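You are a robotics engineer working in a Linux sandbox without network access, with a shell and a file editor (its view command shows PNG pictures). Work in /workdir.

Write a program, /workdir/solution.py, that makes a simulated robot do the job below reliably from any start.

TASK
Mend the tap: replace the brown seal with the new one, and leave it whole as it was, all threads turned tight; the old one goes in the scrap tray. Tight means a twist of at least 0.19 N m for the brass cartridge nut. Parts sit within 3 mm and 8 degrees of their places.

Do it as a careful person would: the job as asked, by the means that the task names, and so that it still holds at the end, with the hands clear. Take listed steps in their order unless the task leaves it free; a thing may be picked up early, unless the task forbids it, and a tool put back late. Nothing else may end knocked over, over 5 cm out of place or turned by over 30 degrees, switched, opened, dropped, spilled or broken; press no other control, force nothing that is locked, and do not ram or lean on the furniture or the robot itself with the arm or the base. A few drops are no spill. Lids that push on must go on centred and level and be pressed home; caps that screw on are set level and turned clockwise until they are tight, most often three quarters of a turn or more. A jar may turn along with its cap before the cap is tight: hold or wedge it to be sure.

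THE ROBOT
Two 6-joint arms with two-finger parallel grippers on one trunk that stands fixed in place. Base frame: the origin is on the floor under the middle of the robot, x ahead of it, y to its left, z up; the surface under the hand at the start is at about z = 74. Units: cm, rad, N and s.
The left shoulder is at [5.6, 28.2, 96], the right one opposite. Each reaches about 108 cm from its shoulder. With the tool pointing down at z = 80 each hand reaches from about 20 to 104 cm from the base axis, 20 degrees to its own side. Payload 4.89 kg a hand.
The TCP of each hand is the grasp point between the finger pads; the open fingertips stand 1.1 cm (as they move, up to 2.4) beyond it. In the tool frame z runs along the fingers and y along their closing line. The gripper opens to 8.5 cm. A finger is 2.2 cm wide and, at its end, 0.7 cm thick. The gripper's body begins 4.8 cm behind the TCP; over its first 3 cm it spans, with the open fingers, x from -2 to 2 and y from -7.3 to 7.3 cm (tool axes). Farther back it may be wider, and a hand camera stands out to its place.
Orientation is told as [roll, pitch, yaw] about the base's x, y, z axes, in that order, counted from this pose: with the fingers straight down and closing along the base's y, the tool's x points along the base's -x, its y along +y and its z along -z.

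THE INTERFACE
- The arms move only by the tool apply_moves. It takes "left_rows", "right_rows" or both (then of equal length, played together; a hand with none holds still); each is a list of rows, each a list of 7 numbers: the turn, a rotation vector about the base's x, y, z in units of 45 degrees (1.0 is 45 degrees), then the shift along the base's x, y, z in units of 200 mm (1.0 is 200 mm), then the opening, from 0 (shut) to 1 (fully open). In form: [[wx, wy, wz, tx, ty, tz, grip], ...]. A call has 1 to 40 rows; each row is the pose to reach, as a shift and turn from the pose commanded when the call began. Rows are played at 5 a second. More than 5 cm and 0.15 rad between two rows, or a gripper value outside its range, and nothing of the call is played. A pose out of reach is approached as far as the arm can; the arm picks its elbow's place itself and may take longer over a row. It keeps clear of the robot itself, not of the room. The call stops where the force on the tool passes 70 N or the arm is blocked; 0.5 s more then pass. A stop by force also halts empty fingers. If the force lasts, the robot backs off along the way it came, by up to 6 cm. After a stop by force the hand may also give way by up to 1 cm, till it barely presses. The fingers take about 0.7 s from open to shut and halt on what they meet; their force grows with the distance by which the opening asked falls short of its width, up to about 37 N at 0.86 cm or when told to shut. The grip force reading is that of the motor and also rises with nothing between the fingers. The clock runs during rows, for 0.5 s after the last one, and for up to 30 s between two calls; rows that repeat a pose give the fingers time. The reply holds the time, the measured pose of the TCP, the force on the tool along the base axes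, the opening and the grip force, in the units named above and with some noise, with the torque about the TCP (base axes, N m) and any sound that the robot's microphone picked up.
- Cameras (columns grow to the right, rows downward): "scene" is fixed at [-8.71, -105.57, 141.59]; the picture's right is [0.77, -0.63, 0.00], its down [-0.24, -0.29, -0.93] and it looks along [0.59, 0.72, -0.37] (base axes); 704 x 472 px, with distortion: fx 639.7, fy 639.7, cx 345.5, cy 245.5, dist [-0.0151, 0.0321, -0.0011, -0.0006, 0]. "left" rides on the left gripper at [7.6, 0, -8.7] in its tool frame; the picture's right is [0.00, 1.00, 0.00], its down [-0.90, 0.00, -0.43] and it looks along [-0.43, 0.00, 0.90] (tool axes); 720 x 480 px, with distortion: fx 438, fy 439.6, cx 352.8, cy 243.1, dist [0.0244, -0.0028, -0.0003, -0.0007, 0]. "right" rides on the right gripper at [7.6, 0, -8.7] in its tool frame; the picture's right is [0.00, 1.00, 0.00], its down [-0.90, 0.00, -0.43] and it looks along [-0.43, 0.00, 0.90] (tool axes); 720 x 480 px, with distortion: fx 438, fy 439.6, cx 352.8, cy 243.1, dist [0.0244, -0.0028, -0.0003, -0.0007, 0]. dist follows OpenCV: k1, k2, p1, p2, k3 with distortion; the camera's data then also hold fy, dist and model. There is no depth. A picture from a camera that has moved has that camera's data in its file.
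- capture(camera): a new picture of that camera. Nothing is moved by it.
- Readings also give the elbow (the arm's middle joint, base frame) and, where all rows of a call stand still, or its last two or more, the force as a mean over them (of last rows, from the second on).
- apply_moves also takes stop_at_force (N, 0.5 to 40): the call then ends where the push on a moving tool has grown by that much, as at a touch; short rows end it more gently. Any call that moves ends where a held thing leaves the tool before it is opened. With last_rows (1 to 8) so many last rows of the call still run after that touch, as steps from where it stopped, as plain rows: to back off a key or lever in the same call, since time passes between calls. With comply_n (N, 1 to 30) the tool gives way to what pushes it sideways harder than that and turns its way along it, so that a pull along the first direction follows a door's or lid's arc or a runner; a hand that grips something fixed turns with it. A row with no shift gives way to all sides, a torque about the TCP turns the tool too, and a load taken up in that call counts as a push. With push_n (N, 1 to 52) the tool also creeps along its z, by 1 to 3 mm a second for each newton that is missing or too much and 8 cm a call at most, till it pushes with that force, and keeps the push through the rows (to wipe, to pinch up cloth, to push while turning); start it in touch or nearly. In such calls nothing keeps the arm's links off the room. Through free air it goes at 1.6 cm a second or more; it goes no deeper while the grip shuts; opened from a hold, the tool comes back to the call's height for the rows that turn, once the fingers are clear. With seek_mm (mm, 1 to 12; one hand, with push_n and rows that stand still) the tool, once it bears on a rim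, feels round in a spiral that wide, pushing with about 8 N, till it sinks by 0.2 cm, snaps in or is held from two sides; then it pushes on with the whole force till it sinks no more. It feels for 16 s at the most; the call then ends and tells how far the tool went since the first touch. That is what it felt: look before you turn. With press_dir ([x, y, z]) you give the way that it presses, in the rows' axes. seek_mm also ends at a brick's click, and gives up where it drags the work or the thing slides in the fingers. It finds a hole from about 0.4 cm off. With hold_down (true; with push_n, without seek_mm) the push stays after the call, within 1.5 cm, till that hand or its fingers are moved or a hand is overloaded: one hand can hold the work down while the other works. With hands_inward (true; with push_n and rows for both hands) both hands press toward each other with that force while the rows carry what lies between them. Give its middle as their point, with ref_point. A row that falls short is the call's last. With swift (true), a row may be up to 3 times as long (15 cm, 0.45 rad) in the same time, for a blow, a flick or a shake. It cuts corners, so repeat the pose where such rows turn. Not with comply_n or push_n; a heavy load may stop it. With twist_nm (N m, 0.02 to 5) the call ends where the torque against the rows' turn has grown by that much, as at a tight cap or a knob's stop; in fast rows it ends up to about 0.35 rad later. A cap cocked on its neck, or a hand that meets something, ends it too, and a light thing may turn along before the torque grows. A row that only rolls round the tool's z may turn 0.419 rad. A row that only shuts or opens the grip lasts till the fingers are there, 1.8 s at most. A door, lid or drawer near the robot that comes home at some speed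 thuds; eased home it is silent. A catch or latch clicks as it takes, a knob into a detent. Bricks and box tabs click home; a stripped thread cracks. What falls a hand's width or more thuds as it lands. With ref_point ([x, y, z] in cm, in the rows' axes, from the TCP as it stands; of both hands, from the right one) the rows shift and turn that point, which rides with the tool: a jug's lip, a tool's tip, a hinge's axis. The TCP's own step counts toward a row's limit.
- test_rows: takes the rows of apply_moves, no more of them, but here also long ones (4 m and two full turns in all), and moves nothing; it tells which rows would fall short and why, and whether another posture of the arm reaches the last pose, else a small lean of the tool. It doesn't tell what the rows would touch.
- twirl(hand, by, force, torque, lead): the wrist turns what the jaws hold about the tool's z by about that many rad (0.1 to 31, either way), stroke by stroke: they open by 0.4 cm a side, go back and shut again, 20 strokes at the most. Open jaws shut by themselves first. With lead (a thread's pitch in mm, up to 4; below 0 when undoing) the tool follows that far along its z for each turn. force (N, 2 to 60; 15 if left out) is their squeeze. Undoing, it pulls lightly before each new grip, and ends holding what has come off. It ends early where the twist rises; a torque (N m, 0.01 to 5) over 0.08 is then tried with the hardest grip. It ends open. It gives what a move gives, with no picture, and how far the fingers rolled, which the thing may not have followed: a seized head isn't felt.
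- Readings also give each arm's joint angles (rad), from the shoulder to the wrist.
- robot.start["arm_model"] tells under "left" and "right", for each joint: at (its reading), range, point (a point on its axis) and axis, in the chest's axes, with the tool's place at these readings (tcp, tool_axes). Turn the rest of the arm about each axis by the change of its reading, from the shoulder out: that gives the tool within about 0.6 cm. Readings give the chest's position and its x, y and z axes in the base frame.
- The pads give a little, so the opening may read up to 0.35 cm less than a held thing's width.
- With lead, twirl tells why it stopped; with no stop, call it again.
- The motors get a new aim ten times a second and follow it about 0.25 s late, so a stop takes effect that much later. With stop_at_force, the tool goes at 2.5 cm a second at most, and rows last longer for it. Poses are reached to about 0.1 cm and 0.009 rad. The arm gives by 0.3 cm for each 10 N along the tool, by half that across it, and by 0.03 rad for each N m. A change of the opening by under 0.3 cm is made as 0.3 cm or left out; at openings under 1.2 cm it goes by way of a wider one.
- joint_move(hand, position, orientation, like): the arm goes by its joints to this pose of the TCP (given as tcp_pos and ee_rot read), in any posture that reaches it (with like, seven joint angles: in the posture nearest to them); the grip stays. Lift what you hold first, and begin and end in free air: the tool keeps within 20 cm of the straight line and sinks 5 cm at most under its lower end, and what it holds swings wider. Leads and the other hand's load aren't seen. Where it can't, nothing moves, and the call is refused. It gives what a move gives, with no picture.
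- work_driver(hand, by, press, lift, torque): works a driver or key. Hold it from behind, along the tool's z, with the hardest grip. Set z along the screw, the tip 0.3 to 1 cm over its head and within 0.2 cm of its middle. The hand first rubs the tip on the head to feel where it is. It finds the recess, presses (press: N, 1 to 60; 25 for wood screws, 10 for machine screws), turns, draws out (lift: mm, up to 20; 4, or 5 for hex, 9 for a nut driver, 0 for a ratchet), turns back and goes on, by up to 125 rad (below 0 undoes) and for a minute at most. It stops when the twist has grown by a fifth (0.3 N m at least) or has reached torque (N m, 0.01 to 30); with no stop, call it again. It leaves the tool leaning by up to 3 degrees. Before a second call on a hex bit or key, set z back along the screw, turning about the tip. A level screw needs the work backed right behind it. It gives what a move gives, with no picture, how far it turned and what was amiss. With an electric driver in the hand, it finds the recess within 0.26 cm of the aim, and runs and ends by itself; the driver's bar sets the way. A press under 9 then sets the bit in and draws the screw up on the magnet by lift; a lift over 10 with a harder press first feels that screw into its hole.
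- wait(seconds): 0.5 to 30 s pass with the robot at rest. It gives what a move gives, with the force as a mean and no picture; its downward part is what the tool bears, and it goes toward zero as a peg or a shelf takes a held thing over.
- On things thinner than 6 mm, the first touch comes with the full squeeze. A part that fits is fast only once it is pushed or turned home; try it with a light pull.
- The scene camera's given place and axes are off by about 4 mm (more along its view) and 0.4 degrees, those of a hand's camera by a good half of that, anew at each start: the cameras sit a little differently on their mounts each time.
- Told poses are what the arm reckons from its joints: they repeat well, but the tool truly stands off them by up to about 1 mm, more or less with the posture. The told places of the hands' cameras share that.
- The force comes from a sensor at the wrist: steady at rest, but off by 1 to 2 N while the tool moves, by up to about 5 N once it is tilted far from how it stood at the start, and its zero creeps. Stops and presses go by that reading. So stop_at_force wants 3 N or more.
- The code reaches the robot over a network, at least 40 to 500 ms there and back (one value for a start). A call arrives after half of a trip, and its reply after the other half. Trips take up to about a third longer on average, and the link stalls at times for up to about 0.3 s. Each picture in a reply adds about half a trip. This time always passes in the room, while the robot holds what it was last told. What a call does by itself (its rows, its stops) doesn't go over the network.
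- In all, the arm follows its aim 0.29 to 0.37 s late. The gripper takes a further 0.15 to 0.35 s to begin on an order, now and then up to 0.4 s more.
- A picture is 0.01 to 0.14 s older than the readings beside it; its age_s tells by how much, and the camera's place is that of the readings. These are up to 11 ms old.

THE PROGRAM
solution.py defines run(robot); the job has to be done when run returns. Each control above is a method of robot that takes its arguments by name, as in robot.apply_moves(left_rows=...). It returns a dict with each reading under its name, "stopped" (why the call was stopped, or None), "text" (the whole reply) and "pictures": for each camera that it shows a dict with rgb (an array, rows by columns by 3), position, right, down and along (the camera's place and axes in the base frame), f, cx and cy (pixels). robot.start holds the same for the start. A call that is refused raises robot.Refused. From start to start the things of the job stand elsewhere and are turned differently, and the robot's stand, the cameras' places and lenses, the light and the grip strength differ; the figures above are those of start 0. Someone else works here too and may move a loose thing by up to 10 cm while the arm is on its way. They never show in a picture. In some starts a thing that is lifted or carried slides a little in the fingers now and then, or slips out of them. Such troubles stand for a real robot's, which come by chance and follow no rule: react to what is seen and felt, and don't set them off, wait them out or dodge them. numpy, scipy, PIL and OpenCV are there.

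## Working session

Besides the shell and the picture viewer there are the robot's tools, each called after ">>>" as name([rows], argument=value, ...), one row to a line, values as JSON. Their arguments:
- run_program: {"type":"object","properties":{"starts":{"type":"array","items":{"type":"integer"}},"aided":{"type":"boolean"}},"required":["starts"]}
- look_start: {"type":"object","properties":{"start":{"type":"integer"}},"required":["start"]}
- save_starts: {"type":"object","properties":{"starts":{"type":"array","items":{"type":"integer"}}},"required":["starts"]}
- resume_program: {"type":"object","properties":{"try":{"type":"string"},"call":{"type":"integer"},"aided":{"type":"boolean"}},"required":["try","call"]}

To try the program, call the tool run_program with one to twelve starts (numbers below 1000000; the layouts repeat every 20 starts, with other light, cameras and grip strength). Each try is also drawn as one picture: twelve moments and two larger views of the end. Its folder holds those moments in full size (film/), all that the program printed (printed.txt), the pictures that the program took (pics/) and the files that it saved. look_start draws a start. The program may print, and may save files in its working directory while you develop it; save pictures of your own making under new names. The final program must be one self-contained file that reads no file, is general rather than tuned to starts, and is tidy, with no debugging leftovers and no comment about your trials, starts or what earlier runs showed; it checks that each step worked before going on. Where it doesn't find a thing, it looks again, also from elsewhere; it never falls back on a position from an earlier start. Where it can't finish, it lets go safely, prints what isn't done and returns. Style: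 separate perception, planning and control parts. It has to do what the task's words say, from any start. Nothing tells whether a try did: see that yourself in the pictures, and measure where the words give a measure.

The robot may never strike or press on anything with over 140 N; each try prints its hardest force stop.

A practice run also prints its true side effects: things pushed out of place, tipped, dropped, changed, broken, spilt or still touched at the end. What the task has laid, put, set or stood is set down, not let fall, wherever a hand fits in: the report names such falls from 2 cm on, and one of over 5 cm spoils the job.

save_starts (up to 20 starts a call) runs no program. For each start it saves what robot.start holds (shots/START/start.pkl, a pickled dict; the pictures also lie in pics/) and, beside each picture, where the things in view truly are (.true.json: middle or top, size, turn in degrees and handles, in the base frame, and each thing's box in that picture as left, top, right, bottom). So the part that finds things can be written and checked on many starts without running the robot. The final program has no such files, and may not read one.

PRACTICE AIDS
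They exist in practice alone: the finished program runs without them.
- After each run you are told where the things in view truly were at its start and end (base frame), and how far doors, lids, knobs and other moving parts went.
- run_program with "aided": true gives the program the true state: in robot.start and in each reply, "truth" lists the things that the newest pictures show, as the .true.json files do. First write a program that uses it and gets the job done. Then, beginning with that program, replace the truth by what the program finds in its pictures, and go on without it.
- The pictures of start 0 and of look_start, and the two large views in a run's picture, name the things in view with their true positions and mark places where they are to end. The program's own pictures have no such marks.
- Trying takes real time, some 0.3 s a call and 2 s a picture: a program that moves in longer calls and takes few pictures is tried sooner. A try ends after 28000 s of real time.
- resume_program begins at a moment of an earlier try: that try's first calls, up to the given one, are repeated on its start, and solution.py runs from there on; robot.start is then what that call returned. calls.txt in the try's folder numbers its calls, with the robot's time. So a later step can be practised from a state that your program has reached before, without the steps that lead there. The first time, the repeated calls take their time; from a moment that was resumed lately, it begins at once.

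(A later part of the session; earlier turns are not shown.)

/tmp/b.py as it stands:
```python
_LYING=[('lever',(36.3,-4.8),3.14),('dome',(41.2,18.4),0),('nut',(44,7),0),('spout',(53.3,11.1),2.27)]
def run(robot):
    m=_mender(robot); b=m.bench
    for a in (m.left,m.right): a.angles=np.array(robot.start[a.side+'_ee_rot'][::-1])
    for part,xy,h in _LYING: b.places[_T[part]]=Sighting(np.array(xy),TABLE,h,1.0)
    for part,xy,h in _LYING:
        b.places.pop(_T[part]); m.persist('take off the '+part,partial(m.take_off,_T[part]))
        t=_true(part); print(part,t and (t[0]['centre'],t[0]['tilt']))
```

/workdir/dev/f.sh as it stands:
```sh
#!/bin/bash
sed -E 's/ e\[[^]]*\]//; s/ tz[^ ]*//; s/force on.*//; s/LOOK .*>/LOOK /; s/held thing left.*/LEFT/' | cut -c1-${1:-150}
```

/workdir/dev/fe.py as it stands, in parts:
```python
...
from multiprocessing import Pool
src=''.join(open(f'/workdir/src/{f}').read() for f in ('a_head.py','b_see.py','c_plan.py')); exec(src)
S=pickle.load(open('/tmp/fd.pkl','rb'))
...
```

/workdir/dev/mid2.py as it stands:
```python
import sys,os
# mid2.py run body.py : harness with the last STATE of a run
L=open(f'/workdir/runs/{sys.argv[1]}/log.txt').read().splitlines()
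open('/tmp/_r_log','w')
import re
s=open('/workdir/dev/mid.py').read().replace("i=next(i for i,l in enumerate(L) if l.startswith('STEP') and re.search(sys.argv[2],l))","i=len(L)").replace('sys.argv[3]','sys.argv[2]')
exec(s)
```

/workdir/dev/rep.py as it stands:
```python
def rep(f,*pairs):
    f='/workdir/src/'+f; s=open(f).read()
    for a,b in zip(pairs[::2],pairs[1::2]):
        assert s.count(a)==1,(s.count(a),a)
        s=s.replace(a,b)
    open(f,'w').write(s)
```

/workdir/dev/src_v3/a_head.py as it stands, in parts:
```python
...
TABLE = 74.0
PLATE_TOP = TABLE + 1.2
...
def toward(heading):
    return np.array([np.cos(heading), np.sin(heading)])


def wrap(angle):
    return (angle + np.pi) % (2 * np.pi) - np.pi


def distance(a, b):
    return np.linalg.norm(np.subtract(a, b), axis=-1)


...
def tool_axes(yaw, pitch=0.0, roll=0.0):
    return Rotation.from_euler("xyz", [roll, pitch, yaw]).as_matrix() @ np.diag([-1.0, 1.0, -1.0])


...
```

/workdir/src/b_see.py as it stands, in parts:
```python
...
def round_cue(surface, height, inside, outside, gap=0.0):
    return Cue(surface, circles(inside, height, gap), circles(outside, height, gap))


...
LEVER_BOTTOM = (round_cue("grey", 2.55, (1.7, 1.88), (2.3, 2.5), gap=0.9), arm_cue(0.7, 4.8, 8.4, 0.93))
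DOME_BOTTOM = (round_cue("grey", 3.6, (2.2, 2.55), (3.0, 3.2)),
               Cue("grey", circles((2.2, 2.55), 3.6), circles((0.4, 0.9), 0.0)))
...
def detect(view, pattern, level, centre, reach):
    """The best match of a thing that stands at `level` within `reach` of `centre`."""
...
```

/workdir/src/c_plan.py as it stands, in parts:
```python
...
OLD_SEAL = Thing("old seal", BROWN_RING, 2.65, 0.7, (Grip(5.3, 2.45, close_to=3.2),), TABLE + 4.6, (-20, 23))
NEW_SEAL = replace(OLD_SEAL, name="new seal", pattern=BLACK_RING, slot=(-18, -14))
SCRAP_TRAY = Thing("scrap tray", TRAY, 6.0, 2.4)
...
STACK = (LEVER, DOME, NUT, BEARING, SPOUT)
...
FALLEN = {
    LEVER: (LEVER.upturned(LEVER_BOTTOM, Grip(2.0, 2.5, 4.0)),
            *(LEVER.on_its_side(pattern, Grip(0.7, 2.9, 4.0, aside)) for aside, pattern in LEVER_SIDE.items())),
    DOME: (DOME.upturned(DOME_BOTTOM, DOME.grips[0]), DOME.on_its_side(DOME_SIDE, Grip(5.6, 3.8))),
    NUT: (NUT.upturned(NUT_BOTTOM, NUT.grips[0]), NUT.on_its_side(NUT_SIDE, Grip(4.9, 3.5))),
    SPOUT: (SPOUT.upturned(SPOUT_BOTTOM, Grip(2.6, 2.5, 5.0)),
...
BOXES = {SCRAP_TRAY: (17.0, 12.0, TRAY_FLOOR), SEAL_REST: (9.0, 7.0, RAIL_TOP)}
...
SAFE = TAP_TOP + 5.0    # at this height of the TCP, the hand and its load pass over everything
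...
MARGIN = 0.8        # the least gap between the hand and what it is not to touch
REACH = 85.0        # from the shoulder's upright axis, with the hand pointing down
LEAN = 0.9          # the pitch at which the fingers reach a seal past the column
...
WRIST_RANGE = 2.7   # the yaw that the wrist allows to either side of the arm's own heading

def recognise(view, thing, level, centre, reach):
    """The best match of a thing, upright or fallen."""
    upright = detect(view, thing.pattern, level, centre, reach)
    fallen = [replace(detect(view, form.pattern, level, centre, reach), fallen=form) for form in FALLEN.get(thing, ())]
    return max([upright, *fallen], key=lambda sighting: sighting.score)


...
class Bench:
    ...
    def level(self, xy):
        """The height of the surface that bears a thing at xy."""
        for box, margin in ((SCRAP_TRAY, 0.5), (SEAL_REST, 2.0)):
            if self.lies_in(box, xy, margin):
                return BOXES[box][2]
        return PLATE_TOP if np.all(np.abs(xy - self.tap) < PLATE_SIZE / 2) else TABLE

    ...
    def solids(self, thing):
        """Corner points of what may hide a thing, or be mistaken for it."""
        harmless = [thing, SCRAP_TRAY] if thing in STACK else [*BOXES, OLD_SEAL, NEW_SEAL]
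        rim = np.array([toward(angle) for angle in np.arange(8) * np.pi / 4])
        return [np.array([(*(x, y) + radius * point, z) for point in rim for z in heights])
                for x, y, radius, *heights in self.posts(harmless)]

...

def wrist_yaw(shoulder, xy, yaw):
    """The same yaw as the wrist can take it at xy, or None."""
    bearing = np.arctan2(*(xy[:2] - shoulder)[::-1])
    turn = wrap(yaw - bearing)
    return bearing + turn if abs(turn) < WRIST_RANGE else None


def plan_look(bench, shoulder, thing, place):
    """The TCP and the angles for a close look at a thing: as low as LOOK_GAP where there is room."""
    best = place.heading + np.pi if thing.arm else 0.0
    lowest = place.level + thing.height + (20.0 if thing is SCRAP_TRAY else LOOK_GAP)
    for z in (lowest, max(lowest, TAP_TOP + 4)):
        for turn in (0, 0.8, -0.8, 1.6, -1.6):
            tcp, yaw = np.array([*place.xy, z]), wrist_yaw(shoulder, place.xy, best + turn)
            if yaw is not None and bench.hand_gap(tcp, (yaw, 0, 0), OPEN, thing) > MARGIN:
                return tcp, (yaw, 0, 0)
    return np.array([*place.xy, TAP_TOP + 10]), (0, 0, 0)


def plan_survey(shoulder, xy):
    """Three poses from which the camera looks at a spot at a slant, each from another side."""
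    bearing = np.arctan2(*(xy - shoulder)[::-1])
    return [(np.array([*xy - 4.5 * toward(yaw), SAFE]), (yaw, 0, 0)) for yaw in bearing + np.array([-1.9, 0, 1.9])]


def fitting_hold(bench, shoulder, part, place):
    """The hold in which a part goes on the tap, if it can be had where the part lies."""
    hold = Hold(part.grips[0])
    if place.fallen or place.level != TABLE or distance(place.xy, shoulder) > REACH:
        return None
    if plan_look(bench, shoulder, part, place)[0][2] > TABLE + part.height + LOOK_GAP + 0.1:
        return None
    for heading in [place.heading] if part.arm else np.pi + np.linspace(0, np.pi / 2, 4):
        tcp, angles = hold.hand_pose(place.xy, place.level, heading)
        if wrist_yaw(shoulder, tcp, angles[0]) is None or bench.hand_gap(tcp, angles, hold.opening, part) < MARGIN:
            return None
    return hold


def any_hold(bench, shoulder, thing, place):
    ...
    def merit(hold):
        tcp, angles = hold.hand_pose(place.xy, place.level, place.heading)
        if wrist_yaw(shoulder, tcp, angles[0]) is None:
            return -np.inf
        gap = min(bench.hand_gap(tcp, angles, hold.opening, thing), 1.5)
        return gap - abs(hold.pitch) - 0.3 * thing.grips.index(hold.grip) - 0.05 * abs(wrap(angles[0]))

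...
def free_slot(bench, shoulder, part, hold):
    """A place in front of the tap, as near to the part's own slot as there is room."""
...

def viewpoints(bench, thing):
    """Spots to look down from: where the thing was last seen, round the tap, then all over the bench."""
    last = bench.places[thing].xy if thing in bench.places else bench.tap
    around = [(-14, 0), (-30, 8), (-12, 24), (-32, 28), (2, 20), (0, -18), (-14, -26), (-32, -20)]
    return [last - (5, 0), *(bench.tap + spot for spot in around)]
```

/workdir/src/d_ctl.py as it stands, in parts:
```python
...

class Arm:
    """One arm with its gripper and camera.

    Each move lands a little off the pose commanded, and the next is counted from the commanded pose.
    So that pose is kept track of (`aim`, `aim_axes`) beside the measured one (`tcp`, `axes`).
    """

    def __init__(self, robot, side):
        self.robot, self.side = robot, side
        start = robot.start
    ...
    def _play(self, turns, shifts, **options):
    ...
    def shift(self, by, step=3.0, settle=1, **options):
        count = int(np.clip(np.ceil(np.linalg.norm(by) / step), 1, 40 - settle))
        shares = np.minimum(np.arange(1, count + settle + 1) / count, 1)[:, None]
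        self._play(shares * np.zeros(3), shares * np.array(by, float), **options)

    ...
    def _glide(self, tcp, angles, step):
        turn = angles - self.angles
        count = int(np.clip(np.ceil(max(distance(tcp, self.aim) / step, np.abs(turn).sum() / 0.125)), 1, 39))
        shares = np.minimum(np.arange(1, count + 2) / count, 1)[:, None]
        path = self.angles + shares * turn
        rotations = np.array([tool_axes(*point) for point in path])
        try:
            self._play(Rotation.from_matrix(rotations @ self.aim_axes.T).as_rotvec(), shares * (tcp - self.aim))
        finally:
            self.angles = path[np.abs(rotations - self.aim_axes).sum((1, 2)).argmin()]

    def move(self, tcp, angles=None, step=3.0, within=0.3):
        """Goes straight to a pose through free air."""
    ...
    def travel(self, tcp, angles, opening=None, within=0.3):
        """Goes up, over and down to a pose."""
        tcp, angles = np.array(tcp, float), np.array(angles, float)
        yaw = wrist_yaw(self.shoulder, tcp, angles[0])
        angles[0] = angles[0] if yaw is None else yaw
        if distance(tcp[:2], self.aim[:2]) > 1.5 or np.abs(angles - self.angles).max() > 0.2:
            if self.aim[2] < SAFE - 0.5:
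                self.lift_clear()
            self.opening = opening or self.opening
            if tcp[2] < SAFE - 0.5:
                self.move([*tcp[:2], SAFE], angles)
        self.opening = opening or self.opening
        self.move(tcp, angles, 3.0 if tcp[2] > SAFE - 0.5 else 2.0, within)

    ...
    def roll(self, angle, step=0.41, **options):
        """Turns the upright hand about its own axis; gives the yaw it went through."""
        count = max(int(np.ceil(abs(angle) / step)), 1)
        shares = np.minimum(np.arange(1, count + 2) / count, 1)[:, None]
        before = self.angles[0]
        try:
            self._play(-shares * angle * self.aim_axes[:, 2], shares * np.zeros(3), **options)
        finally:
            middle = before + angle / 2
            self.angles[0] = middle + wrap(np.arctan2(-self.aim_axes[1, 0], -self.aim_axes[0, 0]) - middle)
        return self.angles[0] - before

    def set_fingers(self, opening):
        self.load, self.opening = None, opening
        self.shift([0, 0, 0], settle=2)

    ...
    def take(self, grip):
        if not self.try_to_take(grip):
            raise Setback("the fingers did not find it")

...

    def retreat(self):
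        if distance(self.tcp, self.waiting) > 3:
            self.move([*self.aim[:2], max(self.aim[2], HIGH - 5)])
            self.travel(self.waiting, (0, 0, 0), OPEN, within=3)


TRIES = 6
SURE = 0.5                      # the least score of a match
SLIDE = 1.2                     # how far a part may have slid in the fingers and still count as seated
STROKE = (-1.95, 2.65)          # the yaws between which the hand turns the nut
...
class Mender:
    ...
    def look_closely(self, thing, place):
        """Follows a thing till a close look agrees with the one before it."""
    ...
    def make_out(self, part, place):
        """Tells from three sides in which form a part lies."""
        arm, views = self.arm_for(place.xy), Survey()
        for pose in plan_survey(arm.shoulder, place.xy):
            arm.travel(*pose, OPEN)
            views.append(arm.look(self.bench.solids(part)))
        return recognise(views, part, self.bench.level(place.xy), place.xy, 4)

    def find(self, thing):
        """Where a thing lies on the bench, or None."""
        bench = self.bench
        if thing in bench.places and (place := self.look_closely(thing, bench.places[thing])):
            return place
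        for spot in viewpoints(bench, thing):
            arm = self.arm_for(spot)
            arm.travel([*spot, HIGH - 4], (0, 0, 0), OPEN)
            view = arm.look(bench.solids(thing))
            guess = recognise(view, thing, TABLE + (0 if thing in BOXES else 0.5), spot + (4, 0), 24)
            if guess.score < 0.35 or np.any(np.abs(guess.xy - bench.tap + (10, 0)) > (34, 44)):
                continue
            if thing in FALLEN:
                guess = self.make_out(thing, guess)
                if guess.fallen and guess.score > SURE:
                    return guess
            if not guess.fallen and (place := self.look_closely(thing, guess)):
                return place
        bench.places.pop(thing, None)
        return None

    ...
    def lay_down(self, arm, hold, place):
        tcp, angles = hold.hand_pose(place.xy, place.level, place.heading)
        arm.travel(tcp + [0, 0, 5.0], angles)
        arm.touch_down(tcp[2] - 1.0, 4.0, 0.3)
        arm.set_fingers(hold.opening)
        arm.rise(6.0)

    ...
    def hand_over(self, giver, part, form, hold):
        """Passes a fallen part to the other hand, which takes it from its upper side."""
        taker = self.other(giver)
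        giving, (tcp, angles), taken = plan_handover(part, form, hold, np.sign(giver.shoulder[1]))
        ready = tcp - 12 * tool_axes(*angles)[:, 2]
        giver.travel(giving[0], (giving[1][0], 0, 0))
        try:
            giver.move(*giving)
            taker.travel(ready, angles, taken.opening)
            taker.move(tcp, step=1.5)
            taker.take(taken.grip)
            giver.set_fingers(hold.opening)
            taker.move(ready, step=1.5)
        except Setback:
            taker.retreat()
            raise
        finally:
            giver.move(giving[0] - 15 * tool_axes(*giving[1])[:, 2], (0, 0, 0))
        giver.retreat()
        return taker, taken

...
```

```bash
cd /workdir; cut -c1-200 runs/051_start13/log.txt | sed -E 's/ tz[^ ]*//; s/force on.*//; s/LOOK .*>/LOOK /; s/ in\[.*\]//' | head -190
```

```text
STEP take off the lever
1 R find 1106.3 p[50.3, 14.69, 95.02] e[0.0, -0.0, 1.7] f[0.2, 1.1, -0.5] a8.5 w8.52 g0.0 [32.94, -8.1, 75.7] T90 Y89  
2 R find 1110.2 p[63.01, -0.95, 105.01] e[0.0, 0.0, 0.0] f[0.3, 0.4, -0.4] a8.5 w8.52 g0.1 [32.94, -8.1, 75.7] T90 Y89  
3 LOOK find
  SEE lever [82.49, -8.29] L74.5 h-104.3 score 0.00 err[49.55, -0.19] -13.3 T90 z75.7
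  SEE lever@180 [80.73, -22.47] L74.5 h79.5 score 0.43 
  SEE lever@90 [81.24, -7.69] L74.5 h-88.1 score 0.39 
  SEE lever@90 [79.2, -21.83] L74.5 h72.5 score 0.45 
4 R make_out 1115.7 p[79.52, -17.29, 94.97] e[0.0, 0.0, -1.64] f[-0.3, 0.5, -0.1] a8.5 w8.52 g0.0 [32.94, -8.1, 75.7] T90 Y89  
5 LOOK make_out
6 R make_out 1120.4 p[74.84, -23.03, 95.02] e[0.0, 0.0, 0.27] f[-0.1, 1.1, -0.2] a8.5 w8.52 g0.1 [32.94, -8.1, 75.7] T90 Y89  
7 LOOK make_out
8 R make_out 1125.1 p[81.71, -25.47, 95.0] e[0.0, 0.0, 2.16] f[-0.5, 1.0, 0.0] a8.5 w8.52 g0.0 [32.94, -8.1, 75.7] T90 Y89  
9 LOOK make_out
  SEE J-lever [81.58, -23.39] L74.0 h70.4 score 0.00 err[48.64, -15.3] -18.6 T90 z75.7
  SEE J-lever@180 [82.07, -19.15] L74.0 h-98.6 score 0.13 
  SEE J-lever@90 [83.21, -19.03] L74.0 h-103.6 score 0.13 
  SEE J-lever@90 [81.94, -23.56] L74.0 h82.2 score 0.29 
10 R find 1131.0 p[54.02, -0.95, 104.97] e[0.0, 0.01, -0.0] f[0.4, 0.0, -0.7] a8.5 w8.52 g0.0 [32.94, -8.1, 75.7] T90 Y89  
11 LOOK find
  SEE lever [81.95, -8.26] L74.5 h-104.4 score 0.00 err[49.01, -0.16] -13.4 T90 z75.7
  SEE lever@180 [82.13, -8.34] L74.5 h-91.8 score 0.35 
  SEE lever@90 [78.9, -15.81] L74.5 h82.7 score 0.26 
  SEE lever@90 [79.43, -11.58] L74.5 h-50.1 score 0.27 
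12 R find 1134.9 p[38.06, 7.03, 105.04] e[0.0, 0.01, -0.0] f[1.0, 0.2, -0.3] a8.5 w8.52 g0.0 [32.94, -8.1, 75.7] T90 Y89  
13 LOOK find
  SEE lever [36.07, -5.09] L74.5 h159.6 score 0.03 err[3.12, 3.01] 70.6 T90 z75.7
  SEE lever@180 [29.74, -5.32] L74.5 h-1.9 score 0.42 
  SEE lever@90 [35.98, -4.85] L74.5 h178.7 score 0.81 
  SEE lever@90 [35.94, -4.87] L74.5 h162.3 score 0.20 
14 R make_out 1139.4 p[33.57, -0.98, 94.97] e[0.0, 0.0, -1.01] f[0.2, 0.7, -0.8] a8.5 w8.52 g0.1 [32.94, -8.1, 75.7] T90 Y89  
15 LOOK make_out
16 R make_out 1144.3 p[33.13, -8.29, 95.0] e[0.0, 0.0, 0.89] f[0.6, 0.6, -0.5] a8.5 w8.52 g0.0 [32.94, -8.1, 75.7] T90 Y89  
17 LOOK make_out
18 R make_out 1149.0 p[40.19, -6.46, 95.04] e[-0.0, 0.0, 2.79] f[-0.3, 0.7, 0.0] a8.5 w8.52 g0.0 [32.94, -8.1, 75.7] T90 Y89  
19 LOOK make_out
  SEE J-lever [36.32, -4.91] L74.0 h176.2 score 0.00 err[3.38, 3.19] 87.2 T90 z75.7
  SEE J-lever@180 [36.19, -4.93] L74.0 h171.3 score 0.29 
  SEE J-lever@90 [36.25, -4.9] L74.0 h178.9 score 0.83 
  SEE J-lever@90 [36.26, -4.86] L74.0 h164.7 score 0.16 
20 R reach_for 1155.4 p[33.48, -4.29, 95.04] e[0.0, 0.0, 0.39] f[0.4, -0.4, -0.5] a2.7 w2.68 g0.0 [32.94, -8.1, 75.7] T90 Y89  
21 R reach_for 1157.3 p[32.26, -3.85, 95.03] e[0.0, 0.0, -0.02] f[0.6, 0.0, 0.2] a2.7 w2.68 g0.0 [32.94, -8.1, 75.7] T90 Y89  
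22 R reach_for 1159.8 p[32.23, -3.9, 81.41] e[0.0, 0.0, -0.02] f[0.5, 0.1, 0.1] a2.7 w2.68 g0.0 [32.94, -8.1, 75.7] T90 Y89  
23 R reach_for 1162.8 p[32.25, -3.88, 76.92] e[0.0, 0.0, -0.02] f[0.1, 0.4, -0.1] a2.7 w2.68 g0.1 [32.94, -8.1, 75.7] T90 Y89  
24 R pick_anyhow 1164.9 p[32.25, -3.88, 76.92] e[0.0, 0.0, -0.02] f[0.0, 0.2, -0.2] a0.0 w0.68 g32.0 [32.94, -8.1, 75.7] T90 Y89  
25 R hand_over 1167.4 p[32.2, -3.94, 94.98] e[0.0, 0.0, -0.02] f[0.3, 0.3, -2.5] a0.0 w0.68 g32.3 [32.84, -8.1, 93.8] T90 Y89  
26 R hand_over 1170.3 p[47.3, 2.94, 113.13] e[0.0, 0.01, -0.78] f[0.1, 0.6, -2.4] a0.0 w0.68 g31.6 [44.91, -0.57, 112.0] T90 Y46  
27 R hand_over 1172.8 p[47.27, 2.98, 113.15] e[0.79, 0.0, -0.78] f[-1.9, -1.6, -0.6] a0.0 w0.68 g32.1 [49.79, -0.1, 111.7] T45 Y125  
28 L hand_over 1177.4 p[56.6, 6.63, 121.39] e[-0.78, 0.0, -0.79] f[0.6, 1.2, -0.6] a6.4 w6.44 g0.1 [49.89, -0.1, 111.7] T45 Y125  
29 L hand_over 1180.2 p[50.61, 0.64, 112.88] e[-0.78, 0.0, -0.78] f[0.9, 1.3, 0.0] a6.4 w6.44 g0.1 [49.89, -0.1, 111.7] T45 Y125  
30 L hand_over 1182.1 p[50.64, 0.67, 112.86] e[-0.78, 0.0, -0.79] f[1.0, 1.2, 0.2] a0.0 w4.36 g31.7 [49.75, -0.14, 111.7] T45 Y124  
31 R hand_over 1184.0 p[47.28, 2.98, 113.16] e[0.79, 0.0, -0.78] f[-1.8, -1.5, 0.4] a2.7 w2.72 g0.1 [49.75, -0.14, 111.7] T45 Y124  
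32 L hand_over 1186.4 p[56.05, 6.03, 120.54] e[-0.78, -0.0, -0.78] f[0.5, 0.9, -1.1] a0.0 w0.8 g1.8 [64.4, -10.43, 79.2] T44 Y160 SR 9  held thing left the tool; the co
33 L hand_over 1187.7 p[56.04, 6.03, 120.54] e[-0.78, -0.0, -0.78] f[0.1, 0.9, -1.1] a0.0 w0.0 g25.1 [62.35, -10.19, 76.2] T11 Y-138  
34 L hand_over 1192.4 p[39.94, 54.97, 111.98] e[0.0, -0.0, -0.0] f[0.7, -0.4, -0.2] a8.5 w8.52 g0.1 [62.35, -10.19, 76.2] T11 Y-138  
35 R hand_over 1196.1 p[39.73, -4.53, 123.7] e[0.0, 0.01, 0.0] f[0.8, 0.5, -0.9] a2.7 w2.72 g0.1 [62.35, -10.19, 76.2] T11 Y-138  
PRINT Trying again to take off the lever: it slipped out of the fingers.
36 R find 1199.4 p[63.03, -1.01, 104.97] e[-0.0, 0.0, 0.0] f[0.3, 0.8, 0.2] a8.5 w8.52 g0.1 [62.35, -10.19, 76.2] T11 Y-138  
37 LOOK find
  SEE lever [62.56, -10.22] L74.5 h88.1 score 0.00 err[0.21, -0.03] 46.1 T11 z76.2
  SEE lever@180 [80.72, -22.78] L74.5 h79.7 score 0.41 
  SEE lever@90 [81.25, -7.71] L74.5 h-88.1 score 0.38 
  SEE lever@90 [79.2, -22.02] L74.5 h72.8 score 0.45 
38 R make_out 1204.9 p[79.49, -17.53, 94.96] e[-0.0, 0.01, -1.63] f[0.5, 1.2, 0.1] a8.5 w8.52 g0.1 [62.35, -10.19, 76.2] T11 Y-138  
39 LOOK make_out
40 R make_out 1209.6 p[74.88, -23.22, 95.01] e[0.0, 0.0, 0.27] f[1.4, 0.3, -0.7] a8.5 w8.52 g0.0 [62.35, -10.19, 76.2] T11 Y-138  
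41 LOOK make_out
42 R make_out 1214.3 p[81.73, -25.78, 95.02] e[-0.0, 0.01, 2.17] f[-0.3, 0.9, -0.4] a8.5 w8.52 g0.1 [62.35, -10.19, 76.2] T11 Y-138  
43 LOOK make_out
  SEE J-lever [81.57, -23.39] L74.0 h70.1 score 0.00 err[19.22, -13.2] 28.1 T11 z76.2
  SEE J-lever@180 [82.09, -19.14] L74.0 h-98.8 score 0.13 
  SEE J-lever@90 [83.28, -19.08] L74.0 h-105.4 score 0.11 
  SEE J-lever@90 [81.96, -23.52] L74.0 h82.5 score 0.27 
44 R find 1220.4 p[54.0, -1.03, 104.96] e[0.0, 0.0, 0.0] f[0.0, 0.3, -0.8] a8.5 w8.52 g0.0 [62.35, -10.19, 76.2] T11 Y-138  
45 LOOK find
  SEE lever [62.49, -10.32] L74.5 h92.2 score 0.00 err[0.14, -0.13] 50.2 T11 z76.2
  SEE lever@180 [82.12, -8.36] L74.5 h-91.8 score 0.35 
  SEE lever@90 [80.24, -7.97] L74.5 h-84.5 score 0.31 
  SEE lever@90 [62.43, -9.71] L74.5 h89.1 score 0.29 
46 R make_out 1225.5 p[81.7, -3.92, 94.98] e[0.0, 0.0, -1.48] f[-1.1, 0.9, -0.6] a8.5 w8.52 g0.0 [62.35, -10.19, 76.2] T11 Y-138  
47 LOOK make_out
48 R make_out 1230.2 p[78.0, -10.21, 94.97] e[0.0, 0.0, 0.42] f[0.0, 0.7, -0.1] a8.5 w8.52 g0.1 [62.35, -10.19, 76.2] T11 Y-138  
49 LOOK make_out
50 R make_out 1234.9 p[85.18, -11.64, 94.96] e[0.0, 0.0, 2.32] f[0.1, 1.4, -0.7] a8.5 w8.52 g0.0 [62.35, -10.19, 76.2] T11 Y-138  
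51 LOOK make_out
  SEE J-lever [84.99, -8.39] L74.0 h-114.1 score 0.00 err[22.64, 1.8] 23.9 T11 z76.2
  SEE J-lever@180 [85.0, -8.34] L74.0 h-109.8 score 0.25 
  SEE J-lever@90 [83.63, -12.51] L74.0 h-100.3 score 0.30 
  SEE J-lever@90 [85.1, -8.09] L74.0 h48.2 score 0.14 
52 R find 1241.2 p[37.97, 6.99, 105.05] e[0.0, 0.0, 0.0] f[0.4, 1.1, -0.4] a8.5 w8.52 g0.1 [62.35, -10.19, 76.2] T11 Y-138  
53 LOOK find
  SEE lever [63.88, -9.01] L74.5 h19.3 score 0.00 err[1.52, 1.18] -22.7 T11 z76.2
  SEE lever@180 [62.15, -7.9] L74.5 h4.7 score 0.35 
  SEE lever@90 [60.75, 5.05] L74.5 h-84.7 score 0.15 
  SEE lever@90 [61.39, -8.26] L74.5 h88.8 score 0.38 
54 R make_out 1246.2 p[60.4, -3.87, 95.01] e[0.0, 0.0, -1.35] f[0.5, 0.8, -0.6] a8.5 w8.52 g0.1 [62.35, -10.19, 76.2] T11 Y-138  
55 LOOK make_out
56 R make_out 1251.0 p[57.56, -10.57, 95.0] e[0.0, 0.0, 0.55] f[0.3, 0.2, -0.5] a8.5 w8.52 g0.1 [62.35, -10.19, 76.2] T11 Y-138  
57 LOOK make_out
58 R make_out 1255.7 p[64.81, -11.13, 94.99] e[0.0, 0.0, 2.45] f[-0.5, 0.6, -0.8] a8.5 w8.52 g0.0 [62.35, -10.19, 76.2] T11 Y-138  
59 LOOK make_out
  SEE J-lever [62.73, -10.12] L74.0 h92.2 score 0.00 err[0.38, 0.07] 50.2 T11 z76.2
  SEE J-lever@180 [62.68, -10.21] L74.0 h84.8 score 0.20 
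  SEE J-lever@90 [56.74, -4.05] L74.0 h130.7 score 0.06 
  SEE J-lever@90 [62.19, -10.3] L74.0 h9.5 score 0.15 
60 R find 1262.5 p[56.02, 23.03, 105.03] e[-0.0, 0.0, -0.0] f[0.4, 0.6, 0.0] a8.5 w8.52 g0.1 [62.35, -10.19, 76.2] T11 Y-138  
61 LOOK find
  SEE lever [65.91, 26.48] L74.5 h107.4 score 0.00 err[3.55, 36.68] 65.4 T11 z76.2
  SEE lever@180 [63.28, 5.45] L74.5 h-92.1 score 0.26 
  SEE lever@90 [84.31, 36.01] L74.5 h5.2 score 0.35 
  SEE lever@90 [84.45, 35.96] L74.5 h52.0 score 0.23 
62 R arm_for 1265.4 p[56.02, 23.03, 105.02] e[-0.0, 0.0, -0.0] f[0.2, 0.4, 0.3] a8.5 w8.52 g0.0 [62.35, -10.19, 76.2] T11 Y-138  
63 R arm_for 1271.9 p[39.98, -54.98, 112.03] e[0.0, 0.0, 0.0] f[0.1, 0.0, -0.6] a8.5 w8.52 g0.2 [62.35, -10.19, 76.2] T11 Y-138  
64 L make_out 1276.6 p[86.09, 40.15, 94.98] e[0.0, 0.0, -1.98] f[0.1, -0.9, -1.1] a8.5 w8.52 g0.0 [62.35, -10.19, 76.2] T11 Y-138  
65 LOOK make_out
66 L make_out 1281.3 p[79.79, 36.33, 95.0] e[0.0, 0.0, -0.08] f[1.2, -0.6, -1.0] a8.5 w8.52 g0.0 [62.35, -10.19, 76.2] T11 Y-138  
67 LOOK make_out
68 L make_out 1286.1 p[85.42, 31.64, 94.99] e[0.0, 0.0, 1.83] f[0.8, -0.4, -0.9] a8.5 w8.52 g0.1 [62.35, -10.19, 76.2] T11 Y-138  
69 LOOK make_out
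  SEE J-lever [88.73, 37.04] L74.0 h-8.0 score 0.00 err[26.38, 47.24] -50.0 T11 z76.2
  SEE J-lever@180 [88.6, 37.29] L74.0 h101.9 score 0.18 
  SEE J-lever@90 [88.47, 37.33] L74.0 h-7.1 score 0.19 
  SEE J-lever@90 [88.6, 37.04] L74.0 h-19.6 score 0.06 
70 L arm_for 1289.2 p[85.41, 31.65, 104.03] e[0.0, 0.0, 1.83] f[1.5, -0.8, -1.2] a8.5 w8.52 g0.1 [62.35, -10.19, 76.2] T11 Y-138  
71 L arm_for 1293.9 p[39.96, 55.0, 111.94] e[0.0, 0.0, -0.0] f[1.3, -0.6, -1.4] a8.5 w8.52 g0.0 [62.35, -10.19, 76.2] T11 Y-138  
72 R find 1300.7 p[35.97, 27.04, 104.93] e[-0.0, 0.0, 0.0] f[0.6, 0.4, -1.0] a8.5 w8.52 g0.2 [62.35, -10.19, 76.2] T11 Y-138  
73 LOOK find
  SEE lever [64.39, 27.47] L74.5 h88.7 score 0.01 err[2.04, 37.66] 46.7 T11 z76.2
  SEE lever@180 [64.78, 27.39] L74.5 h83.1 score 0.04 
  SEE lever@90 [61.75, 26.82] L74.5 h27.2 score 0.00 
  SEE lever@90 [62.06, 26.76] L74.5 h57.8 score 0.16 
74 R arm_for 1303.6 p[35.99, 27.02, 104.94] e[0.0, 0.0, 0.0] f[0.5, 0.9, -0.8] a8.5 w8.52 g0.0 [62.35, -10.19, 76.2] T11 Y-138  
75 R arm_for 1310.3 p[39.97, -55.01, 111.99] e[0.0, 0.0, 0.0] f[0.6, 1.3, 0.1] a8.5 w8.52 g0.0 [62.35, -10.19, 76.2] T11 Y-138  
76 L find 1314.6 p[70.0, 19.0, 104.93] e[0.0, 0.0, 0.0] f[1.0, 0.1, -0.7] a8.5 w8.52 g0.0 [62.35, -10.19, 76.2] T11 Y-138  
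77 LOOK find
  SEE lever [86.73, 36.49] L74.5 h75.2 score 0.00 err[24.38, 46.68] 33.2 T11 z76.2
  SEE lever@180 [86.78, 42.59] L74.5 h88.7 score 0.41 
  SEE lever@90 [81.88, -5.78] L74.5 h-88.8 score 0.37 
  SEE lever@90 [81.72, -5.98] L74.5 h-17.2 score 0.36 
78 L make_out 1320.3 p[88.21, 46.9, 95.03] e[0.0, 0.0, -1.89] f[0.5, -0.4, -0.5] a8.5 w8.52 g0.0 [62.35, -10.19, 76.2] T11 Y-138  
79 LOOK make_out
80 L make_out 1325.1 p[82.26, 42.56, 95.03] e[0.0, -0.0, 0.01] f[1.5, -0.3, -0.4] a8.5 w8.52 g0.0 [62.35, -10.19, 76.2] T11 Y-138  
81 LOOK make_out
82 L make_out 1329.9 p[88.28, 38.34, 94.97] e[0.0, -0.0, 1.9] f[1.2, -0.3, -0.7] a8.5 w8.52 g0.1 [62.35, -10.19, 76.2] T11 Y-138  
83 LOOK make_out
  SEE J-lever [90.24, 40.2] L74.0 h117.2 score 0.12 err[27.89, 50.39] 75.2 T11 z76.2
  SEE J-lever@180 [87.47, 42.81] L74.0 h94.1 score 0.19 
  SEE J-lever@90 [88.27, 37.41] L74.0 h-61.9 score 0.14 
  SEE J-lever@90 [87.81, 37.73] L74.0 h87.2 score 0.12 
84 L arm_for 1333.0 p[88.23, 38.32, 104.03] e[0.0, -0.0, 1.9] f[1.0, -0.4, -1.2] a8.5 w8.52 g0.0 [62.35, -10.19, 76.2] T11 Y-138  
85 L arm_for 1337.7 p[39.99, 54.98, 111.95] e[0.0, 0.0, -0.0] f[1.5, -0.6, -1.1] a8.5 w8.52 g0.1 [62.35, -10.19, 76.2] T11 Y-138  
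86 R find 1342.0 p[68.03, -18.98, 105.0] e[0.0, 0.0, 0.0] f[0.4, 0.4, -0.6] a8.5 w8.52 g0.1 [62.35, -10.19, 76.2] T11 Y-138  
87 LOOK find
  SEE lever [62.49, -10.03] L74.5 h6.3 score 0.00 err[0.14, 0.16] -35.7 T11 z76.2
  SEE lever@180 [83.06, -8.87] L74.5 h-97.5 score 0.51 
  SEE lever@90 [77.21, -39.13] L74.5 h-37.6 score 0.33 
  SEE lever@90 [77.6, -40.41] L74.5 h77.3 score 0.37 
88 R make_out 1347.1 p[82.67, -4.4, 94.97] e[0.0, 0.01, -1.5] f[0.4, 0.2, -0.4] a8.5 w8.52 g0.1 [62.35, -10.19, 76.2] T11 Y-138  
89 LOOK make_out
90 R make_out 1351.8 p[78.91, -10.61, 95.02] e[0.0, 0.0, 0.41] f[0.9, 0.8, 0.0] a8.5 w8.52 g0.0 [62.35, -10.19, 76.2] T11 Y-138  
91 LOOK make_out
92 R make_out 1356.6 p[86.1, -12.26, 94.97] e[0.0, 0.0, 2.31] f[0.6, 0.6, -0.2] a8.5 w8.52 g0.1 [62.35, -10.19, 76.2] T11 Y-138  
93 LOOK make_out
  SEE J-lever [84.43, -8.55] L74.0 h-110.6 score 0.00 err[22.08, 1.64] 27.4 T11 z76.2
  SEE J-lever@180 [84.25, -8.34] L74.0 h-104.7 score 0.25 
  SEE J-lever@90 [83.69, -11.83] L74.0 h-99.9 score 0.31 
  SEE J-lever@90 [83.22, -9.65] L74.0 h-105.9 score 0.23 
94 R find 1362.9 p[53.99, -26.97, 105.05] e[-0.0, 0.0, 0.0] f[0.8, 1.3, -0.8] a8.5 w8.52 g0.0 [62.35, -10.19, 76.2] T11 Y-138  
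95 LOOK find
  SEE lever [62.52, -10.04] L74.5 h2.4 score 0.00 err[0.17, 0.15] -39.6 T11 z76.2
  SEE lever@180 [77.68, -42.03] L74.5 h77.3 score 0.36 
  SEE lever@90 [78.73, -21.68] L74.5 h-86.1 score 0.33 
  SEE lever@90 [77.0, -40.82] L74.5 h79.1 score 0.36 
96 R make_out 1368.8 p[79.17, -37.78, 95.05] e[0.0, 0.0, -1.9] f[0.2, 0.8, -0.2] a8.5 w8.52 g0.0 [62.35, -10.19, 76.2] T11 Y-138  
97 LOOK make_out
98 R make_out 1373.6 p[73.23, -42.05, 95.01] e[0.0, 0.0, -0.0] f[0.5, 1.0, -0.6] a8.5 w8.52 g0.1 [62.35, -10.19, 76.2] T11 Y-138  
99 LOOK make_out
100 R make_out 1378.3 p[79.16, -46.3, 95.03] e[0.0, 0.01, 1.9] f[1.2, 1.0, -0.6] a8.5 w8.52 g0.1 [62.35, -10.19, 76.2] T11 Y-138  
101 LOOK make_out
  SEE J-lever [79.54, -44.38] L74.0 h88.3 score 0.00 err[17.19, -34.19] 46.3 T11 z76.2
  SEE J-lever@180 [78.24, -46.65] L74.0 h82.7 score 0.23 
  SEE J-lever@90 [78.98, -45.91] L74.0 h96.3 score 0.24 
  SEE J-lever@90 [79.25, -43.02] L74.0 h82.1 score 0.25 
102 R find 1384.1 p[36.0, -20.98, 104.99] e[-0.0, 0.0, 0.0] f[0.0, 0.6, -1.0] a8.5 w8.52 g0.0 [62.35, -10.19, 76.2] T11 Y-138  
103 LOOK find
  SEE lever [62.6, -9.99] L74.5 h5.6 score 0.00 err[0.25, 0.2] -36.4 T11 z76.2
  SEE lever@180 [60.08, -11.61] L74.5 h77.6 score 0.23 
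  SEE lever@90 [59.83, -11.74] L74.5 h44.6 score 0.09 
  SEE lever@90 [61.39, -10.27] L74.5 h8.3 score 0.35 
104 R see_on_tap 1389.3 p[68.03, -1.01, 96.94] e[0.0, 0.0, -0.01] f[0.7, 0.5, -1.0] a8.5 w8.52 g0.1 [62.35, -10.19, 76.2] T11 Y-138  
```

```bash
cd /workdir; tail -n +191 runs/051_start13/log.txt | cut -c1-330 | sed -E 's/ tz[^ ]*//; s/force on.*//; s/LOOK .*>/LOOK /; s/ \[62.35.*//' | head -40; python dev/m.py 051 3 0.8 10:13
```

```text
105 LOOK see_on_tap
  SEE lever [66.51, -0.56] L87.5 h-132.5 score 0.00 err[4.16, 9.63] 5.5 T11 z76.2
106 R see_on_tap 1393.0 p[68.01, -1.01, 96.98] e[0.0, 0.0, -1.26] f[0.3, 0.8, -0.9] a8.5 w8.52 g0.0
107 LOOK see_on_tap
  SEE lever [68.73, -0.1] L87.5 h-9.9 score 0.00 err[6.38, 10.1] -51.9 T11 z76.2
108 R see_on_tap 1398.6 p[68.02, -0.99, 97.02] e[-0.0, 0.0, 1.14] f[0.8, 0.9, -0.4] a8.5 w8.52 g0.0
109 R see_on_tap 1403.5 p[67.96, -0.85, 96.98] e[0.0, 0.0, -2.82] f[1.0, 0.5, -1.0] a8.5 w8.52 g0.0
   TEXT ['right hand out of reach, approached as far as the arm can: row 20 (row 20: joint 6 at its end (1 is at the shoulder); short by 0.1 cm and 0.07 rad)'] [0.405, 0.628, 0.0, 1.18, 1.812, 1.571, -3.061]
110 R see_on_tap 1404.6 p[67.97, -0.86, 96.98] e[0.0, 0.0, -2.82] f[0.9, 0.7, -1.3] a8.5 w8.52 g0.1
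   TEXT ['right hand out of reach, approached as far as the arm can: row 1 (row 1: joint 6 at its end (1 is at the shoulder); short by 0.1 cm and 0.07 rad)'] [0.405, 0.628, 0.0, 1.18, 1.812, 1.571, -3.06]
111 R see_on_tap 1405.7 p[67.93, -0.7, 96.99] e[0.01, 0.0, -2.82] f[0.4, 0.6, -1.4] a8.5 w8.52 g0.2
   TEXT ['right hand out of reach, approached as far as the arm can: row 1 (row 1: joint 6 at its end (1 is at the shoulder); short by 0.1 cm and 0.192 rad)'] [0.412, 0.632, 0.0, 1.175, 1.808, 1.583, -3.054]
PRINT Trying again to take off the lever: the right arm can't get there.
112 R find 1406.8 p[67.81, -0.68, 96.97] e[0.01, 0.0, -2.82] f[0.1, 1.0, -1.3] a8.5 w8.52 g0.0
   TEXT ['right hand out of reach, approached as far as the arm can: row 1 (row 1: joint 6 at its end (1 is at the shoulder); short by 0.3 cm and 0.07 rad)'] [0.412, 0.63, 0.0, 1.178, 1.81, 1.583, -3.053]
3 (1728, 384)
```

```bash
cd /workdir; python dev/m.py 051 3 0.8 18:21
```

```text
3 (1728, 384)
```

View /workdir/pics/a.png

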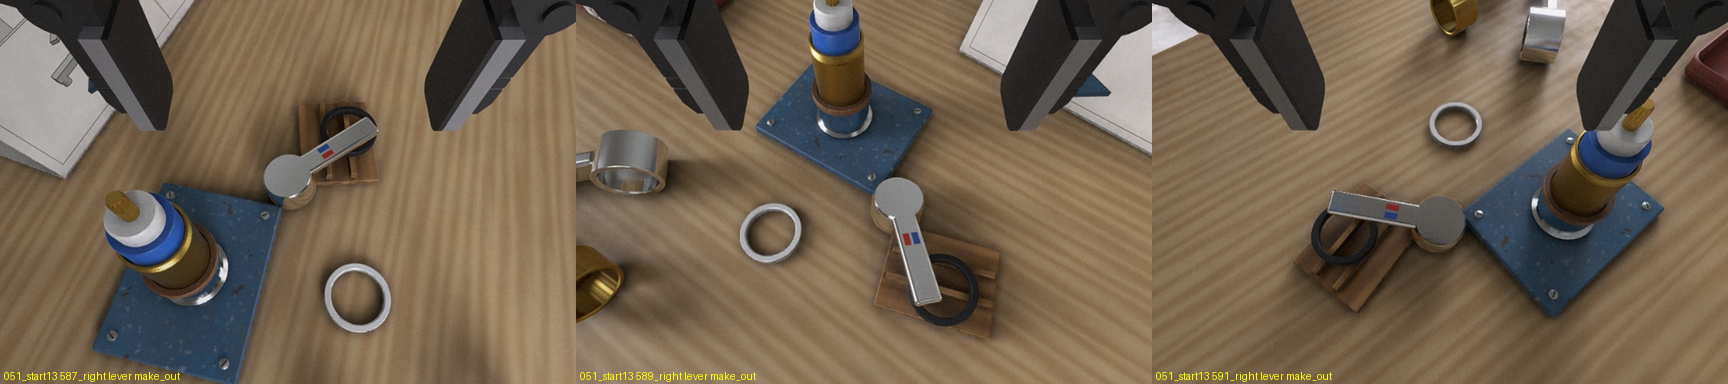

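```bash
cd /workdir; python - <<'E'
import sys; sys.path.insert(0,'dev')
from rep import rep
rep('b_see.py',
'''DOME_BOTTOM = (round_cue("grey", 3.6, (2.2, 2.55), (3.0, 3.2)),''','''DOME_BOTTOM = (round_cue("grey", 3.6, (1.85, 2.2, 2.55), (3.0, 3.2)),''')
rep('c_plan.py',
'''        harmless = [thing, SCRAP_TRAY] if thing in STACK else [*BOXES, OLD_SEAL, NEW_SEAL]
''','''        harmless = [*BOXES, thing] if thing in STACK else [*BOXES, OLD_SEAL, NEW_SEAL]
''',
'''def recognise(view, thing, level, centre, reach):
    """The best match of a thing, upright or fallen."""
    upright = detect(view, thing.pattern, level, centre, reach)
    fallen = [replace(detect(view, form.pattern, level, centre, reach), fallen=form) for form in FALLEN.get(thing, ())]
    return max([upright, *fallen], key=lambda sighting: sighting.score)
''','''def recognise(view, thing, levels, centre, reach):
    """The best match of a thing, upright or fallen, at any of the levels."""
    matches = [replace(detect(view, (form or thing).pattern, level, centre, reach), fallen=form)
               for form in (None, *FALLEN.get(thing, ())) for level in levels]
    return max(matches, key=lambda match: match.score)
''',
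'''def wrist_yaw(shoulder, xy, yaw):
    """The same yaw as the wrist can take it at xy, or None."""
    bearing = np.arctan2(*(xy[:2] - shoulder)[::-1])
    turn = wrap(yaw - bearing)
    return bearing + turn if abs(turn) < WRIST_RANGE else None
''','''def bearing(shoulder, point):
    return np.arctan2(*(point[:2] - shoulder)[::-1])


def wrist_allows(shoulder, point, yaw):
    return abs(wrap(yaw - bearing(shoulder, point))) < WRIST_RANGE
''',
'''            tcp, yaw = np.array([*place.xy, z]), wrist_yaw(shoulder, place.xy, best + turn)
            if yaw is not None and bench''','''            tcp, yaw = np.array([*place.xy, z]), best + turn
            if wrist_allows(shoulder, tcp, yaw) and bench''',
'''    bearing = np.arctan2(*(xy - shoulder)[::-1])
    return [(np.array([*xy - 4.5 * toward(yaw), SAFE]), (yaw, 0, 0)) for yaw in bearing + np.array([-1.9, 0, 1.9])]
''','''    yaws = bearing(shoulder, xy) + np.array([-1.9, 0, 1.9])
    return [(np.array([*xy - 4.5 * toward(yaw), SAFE]), (yaw, 0, 0)) for yaw in yaws]
''',
'''        if wrist_yaw(shoulder, tcp, angles[0]) is None or bench''','''        if not wrist_allows(shoulder, tcp, angles[0]) or bench''',
'''        if wrist_yaw(shoulder, tcp, angles[0]) is None:
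''','''        if not wrist_allows(shoulder, tcp, angles[0]):
''',
'''def viewpoints(bench, thing):
    """Spots to look down from: where the thing was last seen, round the tap, then all over the bench."""
    last = bench.places[thing].xy if thing in bench.places else bench.tap
    around = [(-14, 0), (-30, 8), (-12, 24), (-32, 28), (2, 20), (0, -18), (-14, -26), (-32, -20)]
    return [last - (5, 0), *(bench.tap + spot for spot in around)]
''','''def plan_search(bench, thing):
    """Spots to look down from: where the thing was last seen, round the tap, then all over the bench.

    Each comes with the middle of the square to scan, which ends short of the leaflets behind the tap.
    """
    around = [(-14, 0), (-30, 8), (-5, 0), (-12, 24), (-32, 28), (2, 20), (0, -18), (-14, -26), (-32, -20)]
    spots = [bench.places[thing].xy - (5, 0)] if thing in bench.places else []
    spots += [bench.tap + spot for spot in around]
    limits = bench.tap + np.array([(-46, -46), (12, 46)]) + [[SCAN], [-SCAN]]
    return [(spot, np.clip(spot + (4, 0), *limits)) for spot in spots]
''',
'''REACH = 85.0 ''','''SCAN = 22.0         # half the side of the square that one look from high up covers
REACH = 85.0 ''')
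rep('d_ctl.py',
'''        turn = angles - self.angles
        count = int(np.clip(np.ceil(max(distance(tcp, self.aim) / step, np.abs(turn).sum() / 0.125)), 1, 39))
        shares = np.minimum(np.arange(1, count + 2) / count, 1)[:, None]
        path = self.angles + shares * turn
        rotations = np.array([tool_axes(*point) for point in path])
        try:
            self._play(Rotation.from_matrix(rotations @ self.aim_axes.T).as_rotvec(), shares * (tcp - self.aim))
        finally:
            self.angles = path[np.abs(rotations - self.aim_axes).sum((1, 2)).argmin()]
''','''        turn = angles - self.angles
        slack = Rotation.from_matrix(self.aim_axes @ tool_axes(*self.angles).T).as_rotvec()
        rows = max(distance(tcp, self.aim) / step, (np.abs(turn).sum() + np.linalg.norm(slack)) / 0.125)
        shares = row_shares(rows, 1)
        path = self.angles + shares * turn
        rotations = Rotation.from_rotvec((1 - shares) * slack).as_matrix() @ [tool_axes(*point) for point in path]
        try:
            self._play(Rotation.from_matrix(rotations @ self.aim_axes.T).as_rotvec(), shares * (tcp - self.aim))
        finally:
            self.angles = path[np.abs(rotations - self.aim_axes).sum((1, 2)).argmin()]
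''',
'''        count = int(np.clip(np.ceil(np.linalg.norm(by) / step), 1, 40 - settle))
        shares = np.minimum(np.arange(1, count + settle + 1) / count, 1)[:, None]
''','''        shares = row_shares(np.linalg.norm(by) / step, settle)
''',
'''        count = max(int(np.ceil(abs(angle) / step)), 1)
        shares = np.minimum(np.arange(1, count + 2) / count, 1)[:, None]
''','''        shares = row_shares(abs(angle) / step, 1)
''',
'''class Arm:
''','''def row_shares(rows, settle):
    """For each row of a call, the share of the way that it has come; the last `settle` rows stand still."""
    count = int(np.clip(np.ceil(rows), 1, 40 - settle))
    return np.minimum(np.arange(1, count + settle + 1) / count, 1)[:, None]


class Arm:
''',
'''        yaw = wrist_yaw(self.shoulder, tcp, angles[0])
        angles[0] = angles[0] if yaw is None else yaw
''','''        ahead = bearing(self.shoulder, tcp)
        angles[0] = ahead + np.clip(wrap(angles[0] - ahead), -WRIST_RANGE, WRIST_RANGE)
''',
'''    def retreat(self):
''','''    def back_out(self):
        self.move(self.aim - 14 * self.aim_axes[:, 2], step=1.5)
        self.retreat()

    def retreat(self):
''',
'''        return recognise(views, part, self.bench.level(place.xy), place.xy, 4)
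''','''        return recognise(views, part, np.linspace(TABLE, PLATE_TOP, 3), place.xy, 4)
''',
'''        for spot in viewpoints(bench, thing):''','''        for spot, middle in plan_search(bench, thing):''',
'''            guess = recognise(view, thing, TABLE + (0 if thing in BOXES else 0.5), spot + (4, 0), 24)
            if guess.score < 0.35 or np.any(np.abs(guess.xy - bench.tap + (10, 0)) > (34, 44)):
                continue
            if thing in FALLEN:
                guess = self.make_out(thing, guess)
                if guess.fallen and guess.score > SURE:
                    return guess
            if not guess.fallen and (place := self.look_closely(thing, guess)):
                return place
''','''            guess = recognise(view, thing, [TABLE + (0 if thing in BOXES else 0.5)], middle, SCAN)
            if guess.score < LIKELY:
                continue
            if thing in FALLEN:
                place = self.make_out(thing, guess)
                if place.score > LIKELY and (place.fallen or place.level != TABLE):
                    return place
            if place := self.look_closely(thing, guess):
                return place
''',
'''SURE = 0.5                      # the least score of a match
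''','''LIKELY, SURE = 0.38, 0.5        # the least scores of a match, to follow it up and to rely on it
''',
'''        ready = tcp - 12 * tool_axes(*angles)[:, 2]
''','',
'''            taker.travel(ready, angles, taken.opening)
            taker.move(tcp, step=1.5)
            taker.take(taken.grip)
            giver.set_fingers(hold.opening)
            taker.move(ready, step=1.5)
        except Setback:
            taker.retreat()
            raise
        finally:
            giver.move(giving[0] - 15 * tool_axes(*giving[1])[:, 2], (0, 0, 0))
        giver.retreat()
''','''            taker.travel(tcp - 12 * tool_axes(*angles)[:, 2], angles, taken.opening)
            taker.move(tcp, step=1.5)
            taker.take(taken.grip)
        except Setback:
            taker.back_out()
            if giver.load:
                self.lay_down(giver, hold, free_slot(self.bench, giver.shoulder, part, hold))
            raise
        giver.set_fingers(hold.opening)
        giver.back_out()
''')
E
grep -n 'wrist_yaw\|viewpoints' src/*; python dev/mid2.py 049_start13 /tmp/b.py
```

```text
1294 solution.py
resume at call 122
```

>>> resume_program(try="049_start13", call=472, aided=true)

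```text
start 13: the program crashed; ended at 1910 s after 294 calls; force stops 0; side effects: none; picture: runs/052_start13/film.png
truly, at the start (base frame, cm): new seal middle [59.0, -16.0, 75.7], turned -74.0 degrees; chrome spout middle [65.0, 2.6, 81.0], turned -140.0 degrees; white bearing ring middle [68.0, -1.0, 83.2], turned -90.0 degrees; chrome dome middle [68.0, -1.0, 85.4], turned -90.0 degrees; tap lever middle [64.7, -1.0, 88.7], turned -90.0 degrees; brown seal middle [68.0, -1.0, 79.0], turned -90.0 degrees; scrap tray top [71.0, 29.0, 74.4], turned -90.0 degrees; scrap tray middle [71.0, 29.0, 75.2], turned -90.0 degrees; seal rest middle [59.0, -16.0, 74.7], turned -74.0 degrees
truly, at the end (base frame, cm): new seal middle [59.0, -16.0, 75.7], turned -74.0 degrees; chrome spout middle [50.5, 14.7, 76.1], turned 128.0 degrees; white bearing ring middle [54.9, -2.0, 74.3], turned -90.0 degrees; chrome dome middle [38.0, 18.0, 75.8], turned -119.0 degrees; blue cartridge middle [68.0, -1.0, 86.0], turned -90.0 degrees; brass cartridge nut middle [36.7, 1.4, 76.5], turned 30.0 degrees; tap lever middle [40.9, -3.5, 75.3], turned -101.0 degrees; brown seal middle [68.0, -1.0, 78.9], turned -90.0 degrees; scrap tray top [71.0, 29.0, 74.4], turned -90.0 degrees; scrap tray middle [71.0, 29.0, 75.2], turned -90.0 degrees; flow meter middle [61.2, 55.9, 79.3], turned -90.0 degrees; flow meter middle [61.2, 62.5, 79.3], turned -90.0 degrees; flow meter middle [61.2, 69.1, 79.3], turned -90.0 degrees; seal rest middle [59.0, -16.0, 74.7], turned -74.0 degrees; brass air vent middle [67.6, 55.9, 79.1], turned -90.0 degrees; brass air vent middle [67.6, 62.5, 79.1], turned -90.0 degrees
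lever ([40.8, -3.5, 75.3], 0)
Trying again to take off the dome: the fingers did not find it.
Trying again to take off the dome: the right arm can't get there.
Trying again to take off the dome: the right arm can't get there.
Trying again to take off the dome: the right arm can't get there.
Trying again to take off the dome: the fingers did not find it.
Trying again to take off the dome: it still lies the wrong way up.
Traceback (most recent call last):
  File "solution.py", line 1293, in run
    b.places.pop(_T[part]); m.persist('take off the '+part,partial(m.take_off,_T[part]))
                            ~~~~~~~~~^^^^^^^^^^^^^^^^^^^^^^^^^^^^^^^^^^^^^^^^^^^^^^^^^^^
  File "solution.py", line 1269, in _p
    _w('STEP',name); r=_persist(self,name,step); b=self.bench
                       ~~~~~~~~^^^^^^^^^^^^^^^^
  File "solution.py", line 717, in persist
    raise Failure("too many setbacks")
<run_path>.Failure: too many setbacks
```

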